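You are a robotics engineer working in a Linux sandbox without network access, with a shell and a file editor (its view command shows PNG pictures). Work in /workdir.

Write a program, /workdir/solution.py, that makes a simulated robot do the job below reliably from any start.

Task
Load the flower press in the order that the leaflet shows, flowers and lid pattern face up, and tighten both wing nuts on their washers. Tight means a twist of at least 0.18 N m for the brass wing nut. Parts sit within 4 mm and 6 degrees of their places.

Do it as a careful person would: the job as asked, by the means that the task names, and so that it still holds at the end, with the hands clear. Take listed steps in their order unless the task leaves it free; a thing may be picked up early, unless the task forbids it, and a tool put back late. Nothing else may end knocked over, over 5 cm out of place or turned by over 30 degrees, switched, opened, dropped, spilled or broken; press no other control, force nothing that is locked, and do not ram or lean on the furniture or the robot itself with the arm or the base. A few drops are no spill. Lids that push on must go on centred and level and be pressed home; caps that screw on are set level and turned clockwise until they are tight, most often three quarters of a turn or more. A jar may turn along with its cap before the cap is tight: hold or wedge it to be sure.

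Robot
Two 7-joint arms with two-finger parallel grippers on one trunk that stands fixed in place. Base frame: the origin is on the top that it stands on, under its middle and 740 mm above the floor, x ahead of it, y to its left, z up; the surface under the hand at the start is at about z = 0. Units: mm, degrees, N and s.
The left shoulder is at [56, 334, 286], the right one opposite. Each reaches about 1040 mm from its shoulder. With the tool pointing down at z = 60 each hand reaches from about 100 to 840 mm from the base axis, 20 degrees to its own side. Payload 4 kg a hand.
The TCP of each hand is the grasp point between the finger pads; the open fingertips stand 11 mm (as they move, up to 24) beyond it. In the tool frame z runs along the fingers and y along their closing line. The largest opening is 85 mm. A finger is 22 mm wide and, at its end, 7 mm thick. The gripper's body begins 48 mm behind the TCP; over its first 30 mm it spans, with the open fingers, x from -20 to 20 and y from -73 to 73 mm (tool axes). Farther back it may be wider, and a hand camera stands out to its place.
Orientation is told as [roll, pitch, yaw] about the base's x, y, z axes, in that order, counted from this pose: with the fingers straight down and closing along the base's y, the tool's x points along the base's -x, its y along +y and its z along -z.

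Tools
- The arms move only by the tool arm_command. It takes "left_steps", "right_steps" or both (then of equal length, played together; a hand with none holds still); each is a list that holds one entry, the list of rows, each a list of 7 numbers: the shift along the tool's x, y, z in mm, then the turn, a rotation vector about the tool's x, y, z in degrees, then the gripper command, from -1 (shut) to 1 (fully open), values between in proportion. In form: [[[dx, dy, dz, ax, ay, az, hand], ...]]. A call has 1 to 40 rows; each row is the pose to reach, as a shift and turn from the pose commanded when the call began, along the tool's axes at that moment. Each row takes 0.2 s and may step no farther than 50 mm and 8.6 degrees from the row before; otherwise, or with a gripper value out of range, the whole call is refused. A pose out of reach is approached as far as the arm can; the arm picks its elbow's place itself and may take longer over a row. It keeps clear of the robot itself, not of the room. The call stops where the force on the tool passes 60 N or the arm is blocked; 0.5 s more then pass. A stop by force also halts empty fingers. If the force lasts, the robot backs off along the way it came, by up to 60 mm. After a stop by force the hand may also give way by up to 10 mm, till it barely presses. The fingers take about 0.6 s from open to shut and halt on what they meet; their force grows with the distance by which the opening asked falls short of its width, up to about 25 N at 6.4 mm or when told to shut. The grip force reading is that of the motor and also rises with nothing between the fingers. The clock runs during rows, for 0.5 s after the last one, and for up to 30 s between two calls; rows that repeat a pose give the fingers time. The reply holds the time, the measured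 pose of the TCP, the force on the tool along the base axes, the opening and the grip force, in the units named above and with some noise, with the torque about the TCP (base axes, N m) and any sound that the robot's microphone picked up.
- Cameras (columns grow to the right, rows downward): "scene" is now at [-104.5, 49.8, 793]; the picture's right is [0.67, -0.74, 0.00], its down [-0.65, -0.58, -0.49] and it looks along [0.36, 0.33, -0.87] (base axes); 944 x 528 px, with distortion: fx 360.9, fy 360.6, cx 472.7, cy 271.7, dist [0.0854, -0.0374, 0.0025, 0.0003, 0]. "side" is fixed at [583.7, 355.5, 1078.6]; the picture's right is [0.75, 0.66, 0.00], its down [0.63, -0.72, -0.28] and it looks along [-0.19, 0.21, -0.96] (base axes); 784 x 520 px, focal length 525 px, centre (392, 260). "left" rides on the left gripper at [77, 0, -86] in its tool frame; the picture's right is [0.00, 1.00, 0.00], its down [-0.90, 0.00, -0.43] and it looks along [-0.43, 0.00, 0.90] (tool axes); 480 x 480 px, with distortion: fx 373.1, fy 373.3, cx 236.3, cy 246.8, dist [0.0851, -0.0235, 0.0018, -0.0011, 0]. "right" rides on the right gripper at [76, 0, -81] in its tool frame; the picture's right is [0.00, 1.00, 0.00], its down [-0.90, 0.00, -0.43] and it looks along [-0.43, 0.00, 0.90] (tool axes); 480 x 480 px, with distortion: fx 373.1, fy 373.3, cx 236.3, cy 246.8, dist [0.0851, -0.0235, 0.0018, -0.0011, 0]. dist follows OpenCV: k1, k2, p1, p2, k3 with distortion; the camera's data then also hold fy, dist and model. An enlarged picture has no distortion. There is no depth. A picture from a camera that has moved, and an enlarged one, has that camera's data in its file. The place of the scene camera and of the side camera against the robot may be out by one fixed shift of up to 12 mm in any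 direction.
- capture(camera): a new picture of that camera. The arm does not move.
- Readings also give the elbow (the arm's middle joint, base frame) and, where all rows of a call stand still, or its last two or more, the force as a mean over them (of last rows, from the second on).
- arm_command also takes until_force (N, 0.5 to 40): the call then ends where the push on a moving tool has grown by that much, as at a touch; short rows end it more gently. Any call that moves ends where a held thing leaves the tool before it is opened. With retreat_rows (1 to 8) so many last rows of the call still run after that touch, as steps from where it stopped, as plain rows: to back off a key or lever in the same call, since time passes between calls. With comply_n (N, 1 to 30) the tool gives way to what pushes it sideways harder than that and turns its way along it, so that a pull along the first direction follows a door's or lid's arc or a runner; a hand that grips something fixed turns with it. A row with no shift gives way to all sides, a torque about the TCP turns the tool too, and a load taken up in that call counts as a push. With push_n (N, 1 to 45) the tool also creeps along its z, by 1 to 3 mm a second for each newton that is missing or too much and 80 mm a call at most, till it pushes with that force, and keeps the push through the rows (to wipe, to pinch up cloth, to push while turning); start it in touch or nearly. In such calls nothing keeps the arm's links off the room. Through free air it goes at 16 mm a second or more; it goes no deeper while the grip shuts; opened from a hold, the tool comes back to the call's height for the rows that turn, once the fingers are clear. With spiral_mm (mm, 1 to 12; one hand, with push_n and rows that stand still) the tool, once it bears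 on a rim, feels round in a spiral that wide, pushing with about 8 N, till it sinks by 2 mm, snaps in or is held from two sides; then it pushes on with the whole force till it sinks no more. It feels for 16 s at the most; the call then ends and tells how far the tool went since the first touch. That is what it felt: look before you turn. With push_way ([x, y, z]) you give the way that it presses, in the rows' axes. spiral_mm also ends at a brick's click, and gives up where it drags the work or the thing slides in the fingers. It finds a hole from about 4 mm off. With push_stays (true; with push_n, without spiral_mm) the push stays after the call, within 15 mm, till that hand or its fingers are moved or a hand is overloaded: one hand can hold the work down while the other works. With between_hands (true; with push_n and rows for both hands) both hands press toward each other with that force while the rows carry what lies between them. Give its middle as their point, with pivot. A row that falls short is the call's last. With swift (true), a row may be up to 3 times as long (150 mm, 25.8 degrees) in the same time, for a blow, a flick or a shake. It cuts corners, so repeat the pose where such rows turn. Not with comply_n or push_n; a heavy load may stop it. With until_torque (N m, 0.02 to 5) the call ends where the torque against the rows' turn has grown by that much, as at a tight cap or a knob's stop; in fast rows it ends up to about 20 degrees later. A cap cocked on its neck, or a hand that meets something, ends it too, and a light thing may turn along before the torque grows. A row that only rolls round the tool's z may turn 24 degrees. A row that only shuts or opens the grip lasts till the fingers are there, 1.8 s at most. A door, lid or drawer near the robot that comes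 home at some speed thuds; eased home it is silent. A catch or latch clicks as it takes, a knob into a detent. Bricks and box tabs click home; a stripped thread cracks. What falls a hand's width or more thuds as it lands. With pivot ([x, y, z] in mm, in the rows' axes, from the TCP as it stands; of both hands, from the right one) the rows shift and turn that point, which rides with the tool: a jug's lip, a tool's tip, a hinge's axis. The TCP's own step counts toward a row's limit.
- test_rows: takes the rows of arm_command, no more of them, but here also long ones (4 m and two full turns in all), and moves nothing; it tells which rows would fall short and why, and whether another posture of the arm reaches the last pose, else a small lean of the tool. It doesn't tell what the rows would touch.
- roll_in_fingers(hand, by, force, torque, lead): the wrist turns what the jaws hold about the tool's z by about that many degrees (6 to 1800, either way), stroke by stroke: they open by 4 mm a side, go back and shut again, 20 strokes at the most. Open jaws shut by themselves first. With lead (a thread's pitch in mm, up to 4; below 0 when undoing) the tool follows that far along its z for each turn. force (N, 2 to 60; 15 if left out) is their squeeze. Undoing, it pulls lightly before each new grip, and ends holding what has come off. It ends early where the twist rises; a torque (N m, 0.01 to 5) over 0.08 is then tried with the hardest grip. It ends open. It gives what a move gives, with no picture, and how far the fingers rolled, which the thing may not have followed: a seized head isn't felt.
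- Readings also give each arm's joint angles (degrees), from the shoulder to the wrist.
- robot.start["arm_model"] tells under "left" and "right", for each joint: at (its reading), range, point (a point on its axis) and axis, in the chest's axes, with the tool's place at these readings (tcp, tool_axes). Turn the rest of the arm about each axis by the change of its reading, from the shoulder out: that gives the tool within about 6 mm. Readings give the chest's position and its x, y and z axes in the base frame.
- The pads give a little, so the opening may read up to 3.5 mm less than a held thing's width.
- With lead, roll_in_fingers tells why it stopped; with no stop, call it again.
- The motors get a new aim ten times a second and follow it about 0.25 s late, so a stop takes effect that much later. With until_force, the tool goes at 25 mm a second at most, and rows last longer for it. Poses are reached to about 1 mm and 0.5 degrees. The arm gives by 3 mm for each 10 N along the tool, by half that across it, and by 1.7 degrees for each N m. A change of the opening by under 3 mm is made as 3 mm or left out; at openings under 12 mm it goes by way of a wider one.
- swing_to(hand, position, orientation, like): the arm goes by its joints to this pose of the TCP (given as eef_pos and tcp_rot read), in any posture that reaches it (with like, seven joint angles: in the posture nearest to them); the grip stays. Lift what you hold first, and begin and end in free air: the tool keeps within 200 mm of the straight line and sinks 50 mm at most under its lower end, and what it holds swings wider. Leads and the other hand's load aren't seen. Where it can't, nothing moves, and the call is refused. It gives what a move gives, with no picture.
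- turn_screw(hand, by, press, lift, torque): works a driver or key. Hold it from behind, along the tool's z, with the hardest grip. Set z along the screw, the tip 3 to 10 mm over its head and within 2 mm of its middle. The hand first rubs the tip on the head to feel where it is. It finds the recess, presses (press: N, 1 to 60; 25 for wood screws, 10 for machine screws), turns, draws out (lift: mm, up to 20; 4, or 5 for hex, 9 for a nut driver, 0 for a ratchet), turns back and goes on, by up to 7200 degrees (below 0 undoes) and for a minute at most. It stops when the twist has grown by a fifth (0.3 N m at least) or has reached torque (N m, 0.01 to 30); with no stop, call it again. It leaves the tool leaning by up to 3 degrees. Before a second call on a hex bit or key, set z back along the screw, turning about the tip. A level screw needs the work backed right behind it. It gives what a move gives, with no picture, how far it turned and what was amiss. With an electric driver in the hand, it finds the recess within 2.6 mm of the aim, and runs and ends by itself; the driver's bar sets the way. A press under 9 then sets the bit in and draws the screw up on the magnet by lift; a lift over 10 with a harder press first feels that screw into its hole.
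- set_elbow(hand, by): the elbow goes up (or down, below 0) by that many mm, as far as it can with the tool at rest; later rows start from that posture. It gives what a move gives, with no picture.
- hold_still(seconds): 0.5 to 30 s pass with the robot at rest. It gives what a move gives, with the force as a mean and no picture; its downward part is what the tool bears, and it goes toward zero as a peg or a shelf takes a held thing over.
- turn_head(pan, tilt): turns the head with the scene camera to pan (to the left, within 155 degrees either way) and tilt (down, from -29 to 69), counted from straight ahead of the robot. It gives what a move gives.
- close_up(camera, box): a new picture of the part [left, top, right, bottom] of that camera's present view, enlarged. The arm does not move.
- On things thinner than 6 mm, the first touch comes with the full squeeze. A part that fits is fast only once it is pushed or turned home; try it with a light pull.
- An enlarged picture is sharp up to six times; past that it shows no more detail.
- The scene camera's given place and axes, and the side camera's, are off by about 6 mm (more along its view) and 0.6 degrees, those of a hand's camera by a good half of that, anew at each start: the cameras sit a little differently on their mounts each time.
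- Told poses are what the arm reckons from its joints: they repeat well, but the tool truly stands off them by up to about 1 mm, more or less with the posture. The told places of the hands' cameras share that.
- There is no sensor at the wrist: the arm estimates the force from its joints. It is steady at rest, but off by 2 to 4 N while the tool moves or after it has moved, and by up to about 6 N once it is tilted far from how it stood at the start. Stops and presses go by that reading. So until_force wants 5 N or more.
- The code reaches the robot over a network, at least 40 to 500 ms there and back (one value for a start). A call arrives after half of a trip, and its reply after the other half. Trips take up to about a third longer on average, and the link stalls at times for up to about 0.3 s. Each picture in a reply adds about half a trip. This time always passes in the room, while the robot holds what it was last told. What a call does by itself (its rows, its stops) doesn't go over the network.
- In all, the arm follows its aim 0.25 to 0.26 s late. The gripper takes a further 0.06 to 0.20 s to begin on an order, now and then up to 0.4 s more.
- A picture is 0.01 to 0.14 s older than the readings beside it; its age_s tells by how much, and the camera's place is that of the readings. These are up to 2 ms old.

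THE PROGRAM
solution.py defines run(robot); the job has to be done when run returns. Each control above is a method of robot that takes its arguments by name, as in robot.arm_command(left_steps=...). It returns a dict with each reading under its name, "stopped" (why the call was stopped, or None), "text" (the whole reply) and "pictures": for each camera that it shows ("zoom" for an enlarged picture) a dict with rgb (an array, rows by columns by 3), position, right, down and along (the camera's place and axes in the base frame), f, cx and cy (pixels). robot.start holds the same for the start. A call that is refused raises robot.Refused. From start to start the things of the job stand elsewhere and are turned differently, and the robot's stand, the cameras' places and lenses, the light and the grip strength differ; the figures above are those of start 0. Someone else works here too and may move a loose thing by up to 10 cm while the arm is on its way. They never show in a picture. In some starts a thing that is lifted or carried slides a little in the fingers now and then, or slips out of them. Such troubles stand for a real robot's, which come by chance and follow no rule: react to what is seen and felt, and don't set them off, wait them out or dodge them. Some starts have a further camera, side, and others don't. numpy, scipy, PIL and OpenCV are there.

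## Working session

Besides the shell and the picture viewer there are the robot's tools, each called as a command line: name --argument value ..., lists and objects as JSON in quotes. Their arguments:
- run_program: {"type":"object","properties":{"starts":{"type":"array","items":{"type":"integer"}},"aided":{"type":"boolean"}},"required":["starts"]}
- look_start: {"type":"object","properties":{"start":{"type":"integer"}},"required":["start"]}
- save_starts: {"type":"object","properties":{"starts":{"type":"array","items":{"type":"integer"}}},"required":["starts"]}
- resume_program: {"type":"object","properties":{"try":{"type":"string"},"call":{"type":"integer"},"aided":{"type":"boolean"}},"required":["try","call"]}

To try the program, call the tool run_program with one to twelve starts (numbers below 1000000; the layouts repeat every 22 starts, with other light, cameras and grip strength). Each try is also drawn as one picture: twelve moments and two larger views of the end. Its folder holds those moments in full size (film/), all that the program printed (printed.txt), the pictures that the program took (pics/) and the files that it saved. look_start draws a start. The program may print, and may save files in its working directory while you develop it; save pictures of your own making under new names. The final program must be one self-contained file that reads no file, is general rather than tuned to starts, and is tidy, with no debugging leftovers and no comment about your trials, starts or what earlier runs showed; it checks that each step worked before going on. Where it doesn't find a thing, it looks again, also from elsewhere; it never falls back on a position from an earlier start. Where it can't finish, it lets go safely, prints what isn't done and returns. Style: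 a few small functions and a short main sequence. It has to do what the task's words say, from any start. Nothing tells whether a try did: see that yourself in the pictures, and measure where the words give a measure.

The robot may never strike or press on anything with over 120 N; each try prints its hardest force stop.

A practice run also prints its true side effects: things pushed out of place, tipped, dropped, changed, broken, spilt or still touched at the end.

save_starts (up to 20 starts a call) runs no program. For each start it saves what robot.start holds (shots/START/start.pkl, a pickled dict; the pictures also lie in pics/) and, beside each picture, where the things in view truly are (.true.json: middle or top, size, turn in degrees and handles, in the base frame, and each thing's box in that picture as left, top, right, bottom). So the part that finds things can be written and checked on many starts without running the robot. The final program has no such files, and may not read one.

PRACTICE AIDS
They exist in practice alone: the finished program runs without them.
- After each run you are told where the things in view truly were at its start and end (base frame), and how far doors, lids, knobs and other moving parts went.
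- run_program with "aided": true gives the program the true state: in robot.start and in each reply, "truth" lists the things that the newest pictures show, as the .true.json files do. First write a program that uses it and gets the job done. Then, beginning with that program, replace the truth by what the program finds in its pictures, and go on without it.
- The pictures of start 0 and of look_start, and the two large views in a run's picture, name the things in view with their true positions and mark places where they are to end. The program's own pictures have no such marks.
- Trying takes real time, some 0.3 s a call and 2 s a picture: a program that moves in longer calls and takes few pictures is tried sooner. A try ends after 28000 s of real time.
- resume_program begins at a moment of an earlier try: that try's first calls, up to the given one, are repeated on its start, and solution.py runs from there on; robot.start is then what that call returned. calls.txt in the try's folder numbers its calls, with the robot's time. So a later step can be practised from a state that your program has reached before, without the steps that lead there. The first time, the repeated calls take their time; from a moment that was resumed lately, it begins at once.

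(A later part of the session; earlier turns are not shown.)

```bash
cd /workdir; cat dev/mont.py; cat dev/pics.py; cat dev/faces.py; cat dev/t70.py
```

```text
import cv2,sys,numpy as np,os
def mont(files,cols,w,out,labels=None):
    ims=[]
    for i,f in enumerate(files):
        im=cv2.imread(f) if isinstance(f,str) else f
        im=cv2.resize(im,(w,int(im.shape[0]*w/im.shape[1])),interpolation=cv2.INTER_AREA if w<im.shape[1] else cv2.INTER_CUBIC)
        cv2.putText(im,labels[i] if labels else (os.path.basename(f) if isinstance(f,str) else str(i)),(4,16),0,0.5,(0,0,255),2)
        ims.append(im)
    h=max(i.shape[0] for i in ims)
    rows=(len(ims)+cols-1)//cols
    M=np.zeros((rows*h,cols*w,3),np.uint8)
    for i,im in enumerate(ims):
        M[i//cols*h:i//cols*h+im.shape[0],i%cols*w:i%cols*w+w]=im
    cv2.imwrite(out,M)
if __name__=='__main__':
    mont(sys.argv[4:],int(sys.argv[2]),int(sys.argv[3]),sys.argv[1])
"""python dev/pics.py RUN t0 t1 [capture] -> files of pictures taken between these robot times"""
import sys,glob,os
def pics(run,t0,t1,kind=('capture','close_up')):
    calls=[l.split() for l in open(f'/workdir/runs/{run}/calls.txt') if l[0].isdigit()]
    calls=[c for c in calls if c[3] in('capture','close_up')]
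    fs=sorted((f for f in glob.glob(f'/workdir/runs/{run}/pics/*.png') if not os.path.basename(f).startswith('000')),key=lambda f:int(os.path.basename(f).split('_')[0]))
    calls=calls[len(calls)-len(fs):]
    return [f for c,f in zip(calls,fs) if t0<=float(c[1])<=t1 and c[3] in kind]
if __name__=='__main__': print(' '.join(pics(sys.argv[1],float(sys.argv[2]),float(sys.argv[3]),sys.argv[4:] or ('capture','close_up'))))
"""python dev/faces.py RUN start:x,y,yaw ... -> view/a.png: the stack's top with each blotter on it, and the end"""
import sys,glob,json,os,cv2,numpy as np
sys.path.insert(0,'/workdir/dev'); from mont import mont
def patch(f,x,y,yaw,z):
    j=json.load(open(f[:-4]+'.json')); im=cv2.imread(f)
    u,v=np.meshgrid(np.arange(-115,115,.7),np.arange(45,-45,-.7)); c,s=np.cos(np.radians(yaw)),np.sin(np.radians(yaw))
    P=np.stack([x+c*u-s*v,y+s*u+c*v,0*u+z],-1)-j['position']; L=P@np.array([j['right'],j['down'],j['along']]).T
    p=L[...,:2]/np.maximum(L[...,2:],1); k=j.get('dist',[0]*5); r=(p**2).sum(-1,keepdims=True); p=p*(1+k[0]*r+k[1]*r*r)
    p=(p*j['f']+[j['cx'],j['cy']]).astype(np.float32)
    return cv2.remap(im,p,None,cv2.INTER_LINEAR)
def kind(p):
    h,w=p.shape[:2]; b=np.median(np.vstack([p[h//2-33:h//2-27,w//2-60:w//2+60].reshape(-1,3),p[h//2+27:h//2+33,w//2-60:w//2+60].reshape(-1,3)]),0)
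    return np.log((b[0]+8)/(b[2]+8)),np.log((b[1]+8)/(b[2]+8))
run=sys.argv[1]; ims=[];labs=[]
for a in sys.argv[2:]:
    st,p=a.split(':'); x,y,yaw=map(float,p.split(','))
    fs=sorted((f for f in glob.glob(f'/workdir/runs/{run}_start{st}/pics/*.png') if not os.path.basename(f).startswith('000')),key=lambda f:int(os.path.basename(f).split('_')[0]))
    caps=[f for i,f in enumerate(fs[:-2]) if 'zoom' not in f and 'zoom' in fs[i+1] and 'zoom' in fs[i+2]]
    print(st,len(caps))
    for f in caps: 
        ims.append(patch(f,x,y,yaw,33)); labs.append(os.path.basename(f)[:3])
mont(ims,6,220,'/workdir/view/a.png',labs)
exec(open('/workdir/dev/ld.py').read())
import re
TIP=Shape([ring(2)],pitch=0.3); TOP=Shape([ring(6),ring(3.25)],pitch=0.3)
d0=ckd('044_start34','left0'); d0['mount']=[0]*6
def rise(v):
    guess=v.slid(v.eye+v.axes@np.append((np.array(v.rgb.shape[:2])/2-v.centre)/v.focal,1),64)
    nut=nut_in(v,guess,6)
    top=refine([v],TOP,Pose(v.slid(nut.at(UP*10),65)),(1,1,0,0,0,0),0.6,0.1)
    tip=locate(v,TIP,[Pose(top.place)],1.5,0.1,(0.5,0.5,0,0,0,0))
    s=(top.place-v.eye); slope=s[:2]/-s[2]
    h=(top.place-tip.place)[:2]@slope/(slope@slope); side=np.cross(slope,(top.place-tip.place)[:2])/norm(slope)
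    tip2=locate(v,TIP,[Pose(v.slid(nut.at(UP*10),65))],1.5,0.1,(0.5,0.5,0,0,0,0))
    h2=(v.slid(nut.at(UP*10),65)-tip2.place)[:2]@slope/(slope@slope)
    return 'rise %.2f (%.2f) side %.2f  sup %.2f %.2f %.2f slope %.2f z %.1f'%(h,h2,side,nut.support,top.support,tip.support,norm(slope),nut.place[2])
def finals(run):
    calls=[l.split() for l in open(f'/workdir/runs/{run}/calls.txt') if l[0].isdigit() and l.split()[3]!='hold_still']
    t=''.join({'arm_command':'a','capture':'C','close_up':'z','set_elbow':'e','swing_to':'s'}[c[3]] for c in calls)
    fs=sorted((f for f in glob.glob(f'/workdir/runs/{run}/pics/*.png') if not os.path.basename(f).startswith('000')),key=lambda f:int(os.path.basename(f).split('_')[0]))
    idx=np.cumsum([c in 'Cz' for c in t]); idx=idx-idx[-1]+len(fs)-1
    return [os.path.basename(fs[idx[m.end()-1]])[:-4] for m in re.finditer(r'(Caa|Caaaaaaaa)Ca{4,7}e?a?Cz',t) if m.start()>len(t)/2]
if __name__=='__main__':
    from multiprocessing import Pool
    def job(run):
        names=finals(run) if not run.startswith('048') else [os.path.basename(sorted(glob.glob(f'/workdir/runs/{run}/pics/*zoom.png'))[-1])[:-4]]
        return '\n'.join(f'{run} {n} '+rise(pic(run,n,45,d0)) for n in names)
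    runs=[os.path.basename(r) for p in sys.argv[1:] for r in sorted(glob.glob(f'/workdir/runs/{p}_start*')) if os.path.exists(r+'/calls.txt')]
    with Pool(8) as p:
        for o in p.imap(job,runs): print(o)
```

```bash
cd /workdir; python dev/t70.py 051; fs=""; for s in 56 57 58 61 62 63 64 65 66 67 73 97; do f=$(ls runs/051_start$s/pics/*.png | grep -v zoom | sort -t/ -k4 -n | tail -1); fs="$fs $f"; done; echo $fs; python dev/mont.py view/a.png 4 400 $fs
```

```text
051_start56 627_zoom rise -0.68 (-0.43) side -0.23  sup 0.95 0.45 0.57 slope 0.52 z 59.9
051_start56 918_zoom rise 0.06 (-0.35) side -0.00  sup 0.95 0.44 0.52 slope 0.53 z 60.0
051_start57 616_zoom rise -0.36 (-0.34) side 0.14  sup 0.93 0.43 1.00 slope 0.51 z 57.7
051_start57 841_zoom rise -0.30 (-0.31) side 0.12  sup 0.96 0.44 0.95 slope 0.51 z 57.7
051_start58 634_zoom rise -0.28 (-0.29) side -0.00  sup 0.95 0.82 0.98 slope 0.53 z 54.0
051_start58 895_zoom rise -0.32 (-0.35) side 0.01  sup 0.96 0.79 0.93 slope 0.51 z 53.7
051_start61 637_zoom rise -0.02 (-0.47) side -0.00  sup 0.96 0.45 0.52 slope 0.53 z 59.7
051_start61 925_zoom rise -0.20 (-0.44) side 0.09  sup 0.96 0.41 0.60 slope 0.53 z 59.1

051_start63 718_zoom rise -0.31 (-0.33) side 0.00  sup 0.96 0.84 0.98 slope 0.53 z 52.0
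051_start63 1018_zoom rise -0.38 (-0.36) side 0.01  sup 0.93 0.53 1.00 slope 0.52 z 51.5
051_start64 619_zoom rise -0.30 (-0.34) side -0.08  sup 0.93 0.49 1.00 slope 0.51 z 56.5
051_start64 877_zoom rise -0.53 (-0.35) side -0.07  sup 0.93 0.40 1.00 slope 0.53 z 56.7
051_start65 622_zoom rise -0.46 (-0.22) side 0.19  sup 0.95 0.41 0.48 slope 0.56 z 62.0
051_start65 846_zoom rise 0.14 (-0.38) side -0.20  sup 0.95 0.40 0.57 slope 0.54 z 61.8
051_start66 645_zoom rise -0.32 (-0.33) side -0.02  sup 0.96 0.77 1.00 slope 0.54 z 55.2
051_start66 959_zoom rise -0.40 (-0.40) side 0.01  sup 0.95 0.77 1.00 slope 0.49 z 55.1
051_start67 621_zoom rise -0.73 (-0.19) side -0.37  sup 0.91 0.39 0.45 slope 0.52 z 63.5
051_start67 847_zoom rise -1.12 (-0.44) side -0.34  sup 0.92 0.41 0.45 slope 0.52 z 63.8
051_start73 619_zoom rise -0.45 (-0.26) side -0.17  sup 0.96 0.45 1.00 slope 0.52 z 58.4
051_start73 878_zoom rise -0.55 (-0.34) side -0.15  sup 0.94 0.46 1.00 slope 0.50 z 57.8
051_start97 625_zoom rise -0.51 (-0.32) side 0.02  sup 0.95 0.38 0.79 slope 0.53 z 57.0
051_start97 886_zoom rise -0.54 (-0.38) side -0.06  sup 0.95 0.41 0.95 slope 0.55 z 57.1
runs/051_start56/pics/919_left.png runs/051_start57/pics/842_left.png runs/051_start58/pics/896_left.png runs/051_start61/pics/926_left.png runs/051_start62/pics/447_left.png runs/051_start63/pics/1019_left.png runs/051_start64/pics/878_left.png runs/051_start65/pics/847_left.png runs/051_start66/pics/960_left.png runs/051_start67/pics/848_left.png runs/051_start73/pics/879_left.png runs/051_start97/pics/887_right.png/workdir/dev/t70.py:11: DeprecationWarning: Arrays of 2-dimensional vectors are deprecated. Use arrays of 3-dimensional vectors instead. (deprecated in NumPy 2.0)
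  h=(top.place-tip.place)[:2]@slope/(slope@slope); side=np.cross(slope,(top.place-tip.place)[:2])/norm(slope)
/workdir/dev/t70.py:11: DeprecationWarning: Arrays of 2-dimensional vectors are deprecated. Use arrays of 3-dimensional vectors instead. (deprecated in NumPy 2.0)
  h=(top.place-tip.place)[:2]@slope/(slope@slope); side=np.cross(slope,(top.place-tip.place)[:2])/norm(slope)
/workdir/dev/t70.py:11: DeprecationWarning: Arrays of 2-dimensional vectors are deprecated. Use arrays of 3-dimensional vectors instead. (deprecated in NumPy 2.0)
  h=(top.place-tip.place)[:2]@slope/(slope@slope); side=np.cross(slope,(top.place-tip.place)[:2])/norm(slope)
/workdir/dev/t70.py:11: DeprecationWarning: Arrays of 2-dimensional vectors are deprecated. Use arrays of 3-dimensional vectors instead. (deprecated in NumPy 2.0)
  h=(top.place-tip.place)[:2]@slope/(slope@slope); side=np.cross(slope,(top.place-tip.place)[:2])/norm(slope)
/workdir/dev/t70.py:11: DeprecationWarning: Arrays of 2-dimensional vectors are deprecated. Use arrays of 3-dimensional vectors instead. (deprecated in NumPy 2.0)
  h=(top.place-tip.place)[:2]@slope/(slope@slope); side=np.cross(slope,(top.place-tip.place)[:2])/norm(slope)
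/workdir/dev/t70.py:11: DeprecationWarning: Arrays of 2-dimensional vectors are deprecated. Use arrays of 3-dimensional vectors instead. (deprecated in NumPy 2.0)
  h=(top.place-tip.place)[:2]@slope/(slope@slope); side=np.cross(slope,(top.place-tip.place)[:2])/norm(slope)
/workdir/dev/t70.py:11: DeprecationWarning: Arrays of 2-dimensional vectors are deprecated. Use arrays of 3-dimensional vectors instead. (deprecated in NumPy 2.0)
  h=(top.place-tip.place)[:2]@slope/(slope@slope); side=np.cross(slope,(top.place-tip.place)[:2])/norm(slope)
/workdir/dev/t70.py:11: DeprecationWarning: Arrays of 2-dimensional vectors are deprecated. Use arrays of 3-dimensional vectors instead. (deprecated in NumPy 2.0)
  h=(top.place-tip.place)[:2]@slope/(slope@slope); side=np.cross(slope,(top.place-tip.place)[:2])/norm(slope)
```

View /workdir/view/a.png

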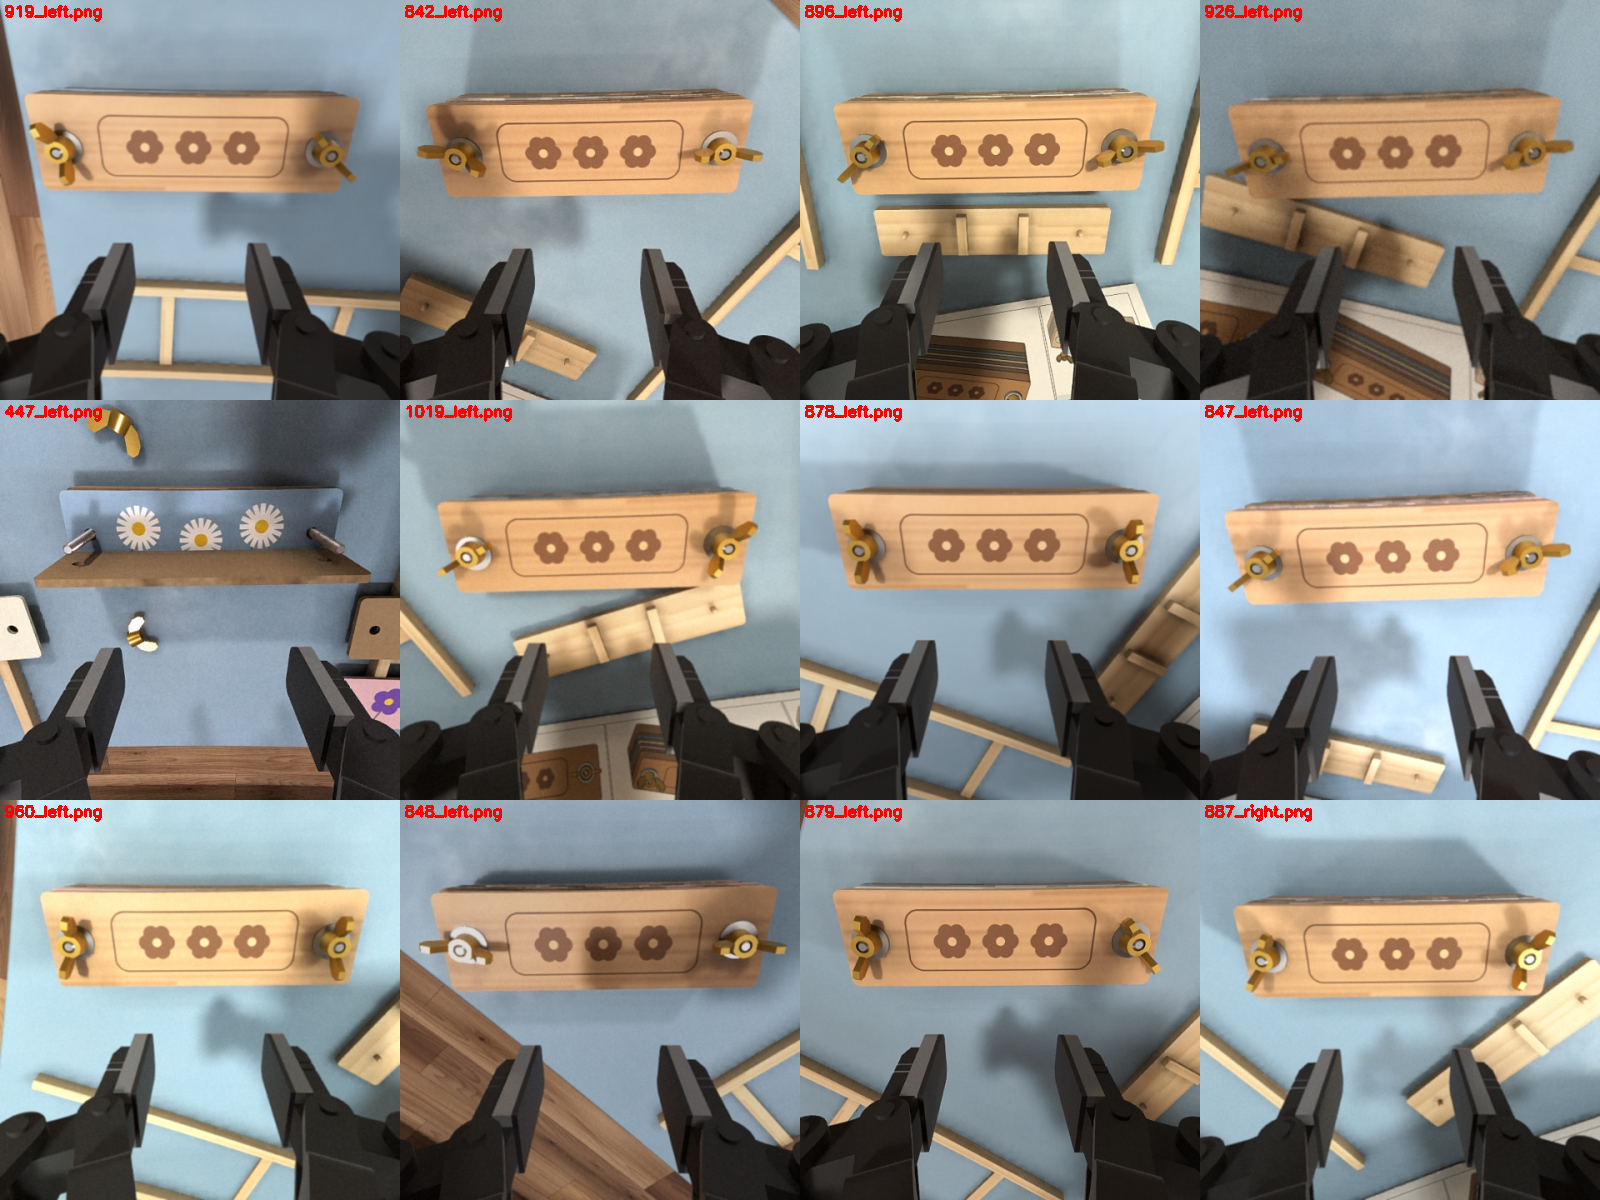

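```bash
cd /workdir && tail -130 runs/051_start62/calls.txt | cut -c1-170
```

```text
270 697.9 s arm_command
271 700.1 s arm_command
272 702.0 s arm_command
273 703.5 s arm_command
274 703.7 s capture
275 707.9 s arm_command
276 710.6 s set_elbow
277 710.8 s capture
278 711.2 s close_up
279 711.7 s close_up
280 715.4 s arm_command
281 716.8 s arm_command
282 717.0 s capture
283 718.4 s arm_command
284 719.8 s arm_command
285 722.1 s arm_command
286 723.7 s arm_command
287 726.3 s arm_command
288 728.0 s arm_command
289 729.6 s arm_command
290 733.1 s arm_command
291 733.4 s capture
292 733.8 s close_up
293 734.2 s close_up
294 735.9 s arm_command
295 739.0 s arm_command
296 739.3 s capture
297 745.9 s arm_command
298 746.2 s capture
299 766.0 s arm_command
300 766.2 s capture
301 783.3 s arm_command
302 783.6 s capture
303 805.9 s arm_command
304 806.1 s capture
305 810.8 s arm_command
306 812.9 s arm_command
307 814.8 s arm_command
308 816.3 s arm_command
309 816.5 s capture
310 820.7 s arm_command
311 823.3 s set_elbow
312 823.6 s capture
313 823.9 s close_up
314 824.4 s close_up
315 828.1 s arm_command
316 829.5 s arm_command
317 829.7 s capture
318 831.1 s arm_command
319 832.5 s arm_command
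320 834.8 s arm_command
321 836.4 s arm_command
322 838.9 s arm_command
323 840.1 s arm_command
324 841.6 s arm_command
325 845.1 s arm_command
326 845.4 s capture
327 845.8 s close_up
328 846.2 s close_up
329 847.9 s arm_command
330 851.0 s arm_command
331 851.2 s capture
332 858.0 s arm_command
333 858.2 s capture
334 877.2 s arm_command
335 877.5 s capture
336 894.0 s arm_command
337 894.2 s capture
338 915.6 s arm_command
339 915.8 s capture
340 920.5 s arm_command
341 922.7 s arm_command
342 924.3 s arm_command
343 925.7 s arm_command
344 926.0 s capture
345 930.2 s arm_command
346 932.8 s set_elbow
347 933.0 s capture
348 933.4 s close_up
349 933.9 s close_up
350 937.6 s arm_command
351 939.0 s arm_command
352 939.2 s capture
353 943.9 s arm_command
354 945.2 s arm_command
355 947.6 s arm_command
356 949.1 s arm_command
357 951.7 s arm_command
358 953.1 s arm_command
359 954.6 s arm_command
360 958.2 s arm_command
361 958.4 s capture
362 958.8 s close_up
363 959.2 s close_up
364 960.9 s arm_command
365 964.0 s arm_command
366 964.3 s capture
367 971.1 s arm_command
368 971.3 s capture
369 990.9 s arm_command
370 991.1 s capture
371 1008.1 s arm_command
372 1008.4 s capture
373 1031.3 s arm_command
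374 1031.5 s capture
375 1036.2 s arm_command
376 1038.4 s arm_command
377 1040.2 s arm_command
378 1041.8 s arm_command
379 1042.1 s capture
380 1046.3 s arm_command
381 1048.6 s set_elbow
382 1048.9 s capture
383 1049.3 s close_up
384 1049.7 s close_up
385 1053.6 s arm_command
386 1054.9 s arm_command
387 1055.2 s capture
388 1056.6 s arm_command
389 1057.9 s arm_command
390 1060.3 s arm_command
391 1061.9 s arm_command
392 1064.4 s arm_command
393 1065.6 s arm_command
394 1067.2 s arm_command
395 1070.7 s arm_command
396 1071.0 s capture
397 1071.4 s close_up
398 1071.8 s close_up
399 1073.4 s arm_command
```

```bash
cd /workdir && wc -l src/*.py && cat src/a_core.py
```

```text
  353 src/a_core.py
  106 src/b_fit.py
  160 src/c_boards.py
  257 src/d_bench.py
  213 src/e_layers.py
  159 src/f_small.py
   60 src/g_washers.py
  291 src/h_nuts.py
   41 src/z_main.py
 1640 total
"""Load the flower press as its leaflet shows and tighten both wing nuts (mm, degrees, N)."""
import contextlib
from functools import partial

import cv2
import numpy as np
from numpy.linalg import norm
from scipy import ndimage, optimize
from scipy.spatial.transform import Rotation

UP = np.array([0.0, 0.0, 1.0])
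DOWNWARD = np.diag([-1.0, 1.0, -1.0])
NOTHING = np.zeros((1, 3))
UPPER_ARM, FOREARM, WRIST, HEADROOM = 421.0, 314.0, 310.0, 78.0


class Trouble(Exception):
    """A step did not come out as it should."""


def expect(condition, complaint):
    if not condition:
        raise Trouble(complaint)


# Geometry

def turn(vector):
    return Rotation.from_rotvec(vector, degrees=True).as_matrix()


def turn_of(matrix):
    return Rotation.from_matrix(matrix).as_rotvec(degrees=True)


def spin(yaw):
    return turn(UP * yaw)


def wrap(angle, period=360.0):
    return (angle + period / 2) % period - period / 2


def bearing(vector):
    return np.degrees(np.arctan2(vector[1], vector[0]))


def attitude(yaw, lean=0.0, roll=0.0):
    """Tool axes; a positive lean swings the hand's camera over the top."""
    return Rotation.from_euler('xyz', [roll, lean, yaw], degrees=True).as_matrix() @ DOWNWARD


def angles_of(axes):
    return Rotation.from_matrix(axes @ DOWNWARD).as_euler('xyz', degrees=True)[::-1]


def block(xs, ys, zs):
    return np.array([[x, y, z] for x in xs for y in ys for z in zs], float)


def ring(radius, centre=(0, 0, 0), count=24):
    angle = np.linspace(0, 2 * np.pi, count, endpoint=False)
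    return np.stack([np.cos(angle), np.sin(angle), 0 * angle], -1) * radius + centre


class Pose:
    """A place with axes; for a fitted thing also the share of its edges that show and that the picture bears out."""

    def __init__(self, place, axes=np.eye(3), support=0.0, seen=0.0):
        self.place, self.axes, self.support, self.seen = np.array(place, float), axes, support, seen

    def __add__(self, shift):
        return Pose(self.place + shift, self.axes)

    def __matmul__(self, other):
        return Pose(self.at(other.place), self.axes @ other.axes)

    def inverse(self):
        return Pose(-self.place @ self.axes, self.axes.T)

    def at(self, points):
        return self.place + np.asarray(points, float) @ self.axes.T

    def turned(self, vector):
        return Pose(self.place, self.axes @ turn(vector))

    def lifted_to(self, height):
        return Pose([*self.place[:2], height], self.axes)

    def gap_to(self, other):
        return norm((self.place - other.place)[:2])

    @property
    def yaw(self):
        return bearing(self.axes[:, 0])

    @property
    def tilt(self):
        return np.degrees(np.arccos(np.clip(self.axes[2, 2], -1, 1)))


def finger_length(gap):
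    """How far the fingertips stand beyond the TCP at this opening."""
    return np.sqrt(57.15 ** 2 - (gap / 2 - 5.2) ** 2) - 32.5


def gripper_solids(gap, spare=0.0):
    """The fingers and their links as convex bodies in the tool frame."""
    tip, inner = finger_length(gap), gap / 2
    finger = np.vstack([block([-11 - spare, 11 + spare], [inner - spare, inner + 7 + spare], [tip + spare]),
                        block([-11 - spare, 11 + spare], [inner - spare, inner + 13 + spare], [tip - 38])])
    links = np.vstack([block([-19, 19], [inner + 4, inner + 33], [tip - 42]), block([-19, 19], [inner + 4, 62], [-55])])
    return [finger, finger * [1, -1, 1], links, links * [1, -1, 1]]


def gripper_points(width, opening):
    """Points all over the gripper as it closes from an opening to a width, in the tool frame."""
    across = np.outer([-1, 1], np.linspace(width / 2, opening / 2 + 8, 3)).ravel()
    return np.vstack([block(np.linspace(-11, 11, 5), across, finger_length(width) - np.array([0, 4, 8, 14, 24, 36])),
                      block(np.linspace(-19, 19, 5), np.linspace(-1, 1, 15) * (opening / 2 + 34), [finger_length(opening) - 42]),
                      block([-20, 20], np.linspace(-70, 70, 9), [-50, -75]), block([-45, 45], [-40, 0, 40], [-85, -120, -160])])


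# The robot

def camera_pose(picture):
    axes = np.array([picture[k] for k in ('right', 'down', 'along')]).T
    return Pose(picture['position'], Rotation.from_matrix(axes).as_matrix())


class View:
    """A hand camera's picture with its place in the base frame."""

    def __init__(self, picture, hand):
        self.rgb, self.gap = picture['rgb'], hand.gap
        self.tool = Pose(hand.now.place, camera_pose(picture).axes @ hand.camera.axes.T)
        self.told = self.tool @ hand.camera
        self.focal = np.array([picture['f'], picture.get('fy', picture['f'])])
        self.centre = np.array([picture['cx'], picture['cy']])
        self.dist = np.array(picture.get('dist', np.zeros(5)), float)
        self.correct(hand.mount)
        self.prepare()

    def prepare(self):
        self.colour = self.rgb.astype(np.float32)
        self.clear = np.pad(np.full(np.subtract(self.rgb.shape[:2], 4), 255, np.uint8), 2)
        for solid in gripper_solids(self.gap, 1.2):
            self.hide(self.tool.at(solid))

    def correct(self, mount):
        """Apply the camera's shift and turn on its mount, given in tool axes."""
        self.eye = self.told.place + self.tool.axes @ mount[:3]
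        self.axes = turn(self.tool.axes @ mount[3:]) @ self.told.axes

    def project(self, points):
        local = (points - self.eye) @ self.axes
        flat = np.clip(local[..., :2] / np.maximum(local[..., 2:], 1e-3), -1.2, 1.2)
        x, y, (k1, k2, p1, p2, k3) = flat[..., 0], flat[..., 1], self.dist
        r = x * x + y * y
        bend = np.stack([2 * p1 * x * y + p2 * (r + 2 * x * x), p1 * (r + 2 * y * y) + 2 * p2 * x * y], -1)
        return (flat * (1 + r * (k1 + r * (k2 + r * k3)))[..., None] + bend) * self.focal + self.centre

    def slid(self, points, height):
        """The points at this height that show at the same places of the picture."""
        return self.eye + (points - self.eye) * (height - self.eye[2]) / (points[..., 2:] - self.eye[2])

    def middle(self, height):
        """The point at this height that shows in the middle of what the fingers leave of the picture."""
        return self.slid(self.eye + self.axes @ [0, -0.11, 1], height)

    def pixels(self, places, image=None):
        flat = places.reshape(-1, 2).astype(np.float32)
        padded = np.pad(flat, ((0, 1024 - len(flat) % 1024), (0, 0))).reshape(-1, 1024, 2)
        values = cv2.remap(self.colour if image is None else image, padded, None, cv2.INTER_LINEAR)
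        values = values.reshape(padded.size // 2, -1)
        return values[:len(flat)].reshape(*places.shape[:-1], values.shape[1])

    def sees(self, places):
        return self.pixels(places, self.clear)[..., 0] > 250

    def hide(self, corners):
        """Leave out the part of the picture that this convex body covers."""
        cv2.fillConvexPoly(self.clear, cv2.convexHull(self.project(corners).astype(np.int32)), 0)

    def clutter(self, corners):
        """A map of all in the picture that is neither the bare blue table nor the convex body with these corners."""
        busy = (self.colour[..., 0] > self.colour[..., 2]).astype(np.float32)
        return cv2.fillConvexPoly(busy, cv2.convexHull(self.project(corners).astype(np.int32)), 0)

    def plan(self, pose, half, grain=1.0):
        """A patch of a pose's x-y plane as seen from above: its x and y, its colours and which of them show."""
        x, y = np.meshgrid(*(np.arange(-h, h + grain / 2, grain) for h in half))
        places = self.project(pose.at(np.stack([x, y, 0 * x], -1)))
        return x, y, self.pixels(places), self.sees(places)


class Hand:
    """One arm with its gripper and camera."""

    def __init__(self, robot, side):
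        self.robot, self.side, self.sign = robot, side, 1 if side == 'left' else -1
        self.shoulder = np.array(robot.start['arm_model'][side]['point'][1]) + robot.start['chest position']
        self.mount, self.burden = np.zeros(6), NOTHING
        self.note(robot.start)
        self.aim, self.aim_gap = self.now, min(self.gap, 85.0)
        self.camera = self.now.inverse() @ camera_pose(robot.start['pictures'][side])

    def note(self, reply):
        self.reply = reply
        self.now = Pose(reply[f'{self.side}_eef_pos'], attitude(*reply[f'{self.side}_tcp_rot'][::-1]))
        self.gap = reply[f'{self.side}_finger_gap']
        self.force = np.array(reply[f'{self.side}_wrist_force'])
        self.torque = np.array(reply[f'{self.side}_ft_torque'])
        self.joints = np.array(reply[f'{self.side}_joint angles'])

    def play(self, poses, **options):
        """Run through these poses, one a row; tell whether the arm was stopped on the way."""
        for first in range(0, len(poses), 40):
            part = poses[first:first + 40]
            steps = [self.aim.inverse() @ pose for pose in part]
            rows = [np.r_[step.place, turn_of(step.axes), self.aim_gap / 42.5 - 1].tolist() for step in steps]
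            self.note(self.robot.arm_command(**{f'{self.side}_steps': [rows]}, **options))
            self.aim = self.now if self.reply['stopped'] or 'out of reach' in self.reply['text'] else part[-1]
            if 'left the tool' in (self.reply['stopped'] or ''):
                self.burden = NOTHING
                raise Trouble('the part has slipped out of the fingers')
            if self.reply['stopped']:
                return True
        return False

    @staticmethod
    def path(start, goal, step=45.0, swing=None, arch=1):
        """Rows along a line, turning by the given yaw or else the short way round; an arch puts off the change of height."""
        begin, shift = angles_of(start.axes), goal.place - start.place
        change = wrap(angles_of(goal.axes) - begin)
        change[0] = change[0] if swing is None else swing
        count = int(max(norm(shift * [1, 1, arch]) / step, np.hypot(abs(change[0]) + abs(change[2]), change[1]) / 8.2)) + 1
        return [Pose(start.place + shift * [k, k, k ** arch], attitude(*(begin + change * k)))
                for k in np.arange(1, count + 1) / count]

    def move(self, goal, step=45.0, rest=1, **options):
        return self.play(self.path(self.aim, goal, step) + [goal] * rest, **options)

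    def feel(self, goal, force=8.0):
        """Go gently to a pose; tell whether something was touched before it."""
        return self.move(goal, step=4.0, until_force=force)

    def trimmed(self, goal):
        """The aim that makes up for what the joints fell short by in the last move."""
        expect(norm(self.aim.place - self.now.place) < 4 and 'out of reach' not in self.reply['text'],
               'the arm does not get there')
        return self.aim @ self.now.inverse() @ goal

    def sink(self, goal):
        """Come straight down to a pose exactly."""
        self.move(goal + UP * 9, step=10.0)
        for height in (4, 0):
            self.move(self.trimmed(goal + UP * height), rest=2)

    def grip(self, gap):
        self.aim_gap = float(np.clip(gap, 0, 85))
        self.play([self.aim])

    def limbs(self, pose):
        """The wrist, and the highest place that the elbow can take, with the tool at this pose."""
        wrist = pose.at([0, 0, -WRIST])
        line = wrist - self.shoulder
        span = norm(line)
        along = np.clip((UPPER_ARM ** 2 + span ** 2 - FOREARM ** 2) / (2 * span), -UPPER_ARM, UPPER_ARM)
        above = UP - line * line[2] / span ** 2
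        return wrist, self.shoulder + line / span * along + above / norm(above) * np.sqrt(UPPER_ARM ** 2 - along ** 2)

    def wrist_angles(self, pose):
        """The wrist's bend, and its twist from the middle of its range."""
        wrist, elbow = self.limbs(pose)
        x, y, z = (wrist - elbow) @ pose.axes
        return np.degrees(np.arctan2(np.hypot(x, y), z)), np.degrees(np.arctan2(y, x))

    def ease(self, pose):
        """How far the arm stays from its limits at this pose, and the wrist from bending backwards, roughly in degrees."""
        (wrist, elbow), (bend, twist) = self.limbs(pose), self.wrist_angles(pose)
        span, forearm = norm(wrist - self.shoulder), wrist - elbow
        inward = np.cross(np.cross(elbow - self.shoulder, forearm), forearm)
        droop = bearing(np.array([forearm / norm(forearm), inward / (norm(inward) + 1e-9)]) @ pose.axes[:, 2])
        return min((span - 245) / 2, (730 - span) / 2, 117 - bend, droop - 5, 175 - abs(twist))

    def easiest(self, poses, enough=20.0):
        """The first of these poses that the arm takes with ease, or else the least strained one."""
        return max(poses, key=lambda pose: min(self.ease(pose), enough))

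    def crossing(self, start, goal):
        """Rows between two high poses that turn the way round that the wrist allows and strain the arm least."""
        sweep = wrap(bearing(self.limbs(goal)[0] - self.shoulder) - bearing(self.limbs(start)[0] - self.shoulder))
        twist = wrap(self.wrist_angles(goal)[1] + 180 * (self.joints[5] < 0))
        wanted = twist + self.sign * self.joints[6] + sweep
        yaws = angles_of(start.axes)[0], angles_of(goal.axes)[0]
        swing = wanted + wrap(yaws[1] - yaws[0] - wanted)
        early, late = Pose(start.place, goal.axes), Pose(goal.place, start.axes)
        first, last = Pose(start.place, attitude(yaws[0])), Pose(goal.place, attitude(yaws[1]))
        arches = (3, 2, 1) if start.place[2] > goal.place[2] + 100 else (1,)
        ways = [self.path(start, goal, swing=swing, arch=arch) for arch in arches]
        ways += [self.path(start, first) + self.path(first, last, swing=swing, arch=arches[0]) + self.path(last, goal),
                 self.path(start, late, arch=arches[0]) + self.path(late, goal, swing=swing),
                 self.path(start, early, swing=swing) + self.path(early, goal, arch=arches[0])]
        eases = [min(12.0, *(self.ease(pose) for pose in way)) for way in ways]
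        return next(way for way, ease in zip(ways, eases) if ease >= max(eases) - 2)

    def clear(self, pose, height=0.0):
        """The pose raised to this height, and so far that the fingers and their load pass over all the work."""
        return pose.lifted_to(max(pose.place[2], height, HEADROOM + 35, HEADROOM - (self.burden @ pose.axes[2]).min()))

    def travel(self, goal, height=0.0):
        """Rise, cross over and come down at the pose."""
        self.unfold(goal)
        start, over = self.clear(self.aim, height), self.clear(goal, height)
        rows = self.path(self.aim, start) if start.place[2] > self.aim.place[2] else []
        expect(not self.play(rows + self.crossing(start, over) + [over] * 2), 'the arm was stopped on its way')
        self.unfold(goal)
        sag = self.limbs(self.aim)[1][2] - self.reply[f'{self.side}_elbow'][2]
        if sag > 25:
            with contextlib.suppress(self.robot.Refused):
                self.note(self.robot.set_elbow(hand=self.side, by=float(sag)))
        miss = self.now.place - self.aim.place
        self.aim = self.now if norm(miss) > 2 else self.aim + 0.3 * miss
        if norm(self.aim.place - goal.place) > 1.5:
            expect(not self.move(goal, rest=2), 'the arm was stopped on its way')

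    def unfold(self, goal):
        """If the shoulder or the wrist is bent backwards and the hand is empty, swing into the plain posture high over a pose."""
        if not self.burden.any() and (self.joints[5] < 0 or self.joints[1] < 0 and abs(self.joints[2]) > 60):
            say(self, 'unfold')
            high = goal.lifted_to(max(goal.place[2], 300))
            self.move(self.aim.lifted_to(high.place[2]))
            like = [-self.sign * bearing(high.place - self.shoulder), 25, 0, 65, 0, 90, -self.sign * self.wrist_angles(high)[1]]
            with contextlib.suppress(self.robot.Refused):
                self.note(self.robot.swing_to(hand=self.side, position=high.place.tolist(), like=np.array(like).tolist(),
                                              orientation=angles_of(high.axes)[::-1].tolist()))
                self.aim = self.now

    def stance(self, point, axes, distance, pixel=(240, 170)):
        """The pose with these axes from which the point shows at this pixel from this far."""
        ray = self.camera.axes @ np.append((np.array(pixel) - 240) / 373, 1)
        return Pose(point - axes @ (self.camera.place + self.mount[:3] + distance * ray / norm(ray)), axes)

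    def look(self):
        return View(self.robot.capture(camera=self.side)['pictures'][self.side], self)

    def enlarge(self, view, point, half):
        """A closer picture of what lies within this distance of a point of the present view."""
        size = np.clip(half * view.focal[0] / norm(point - view.eye), 40, 200)
        middle = np.clip(view.project(point), size, len(view.rgb) - size)
        box = np.round([*(middle - size), *(middle + size)]).astype(int).tolist()
        return View(self.robot.close_up(camera=self.side, box=box)['pictures']['zoom'], self)
```

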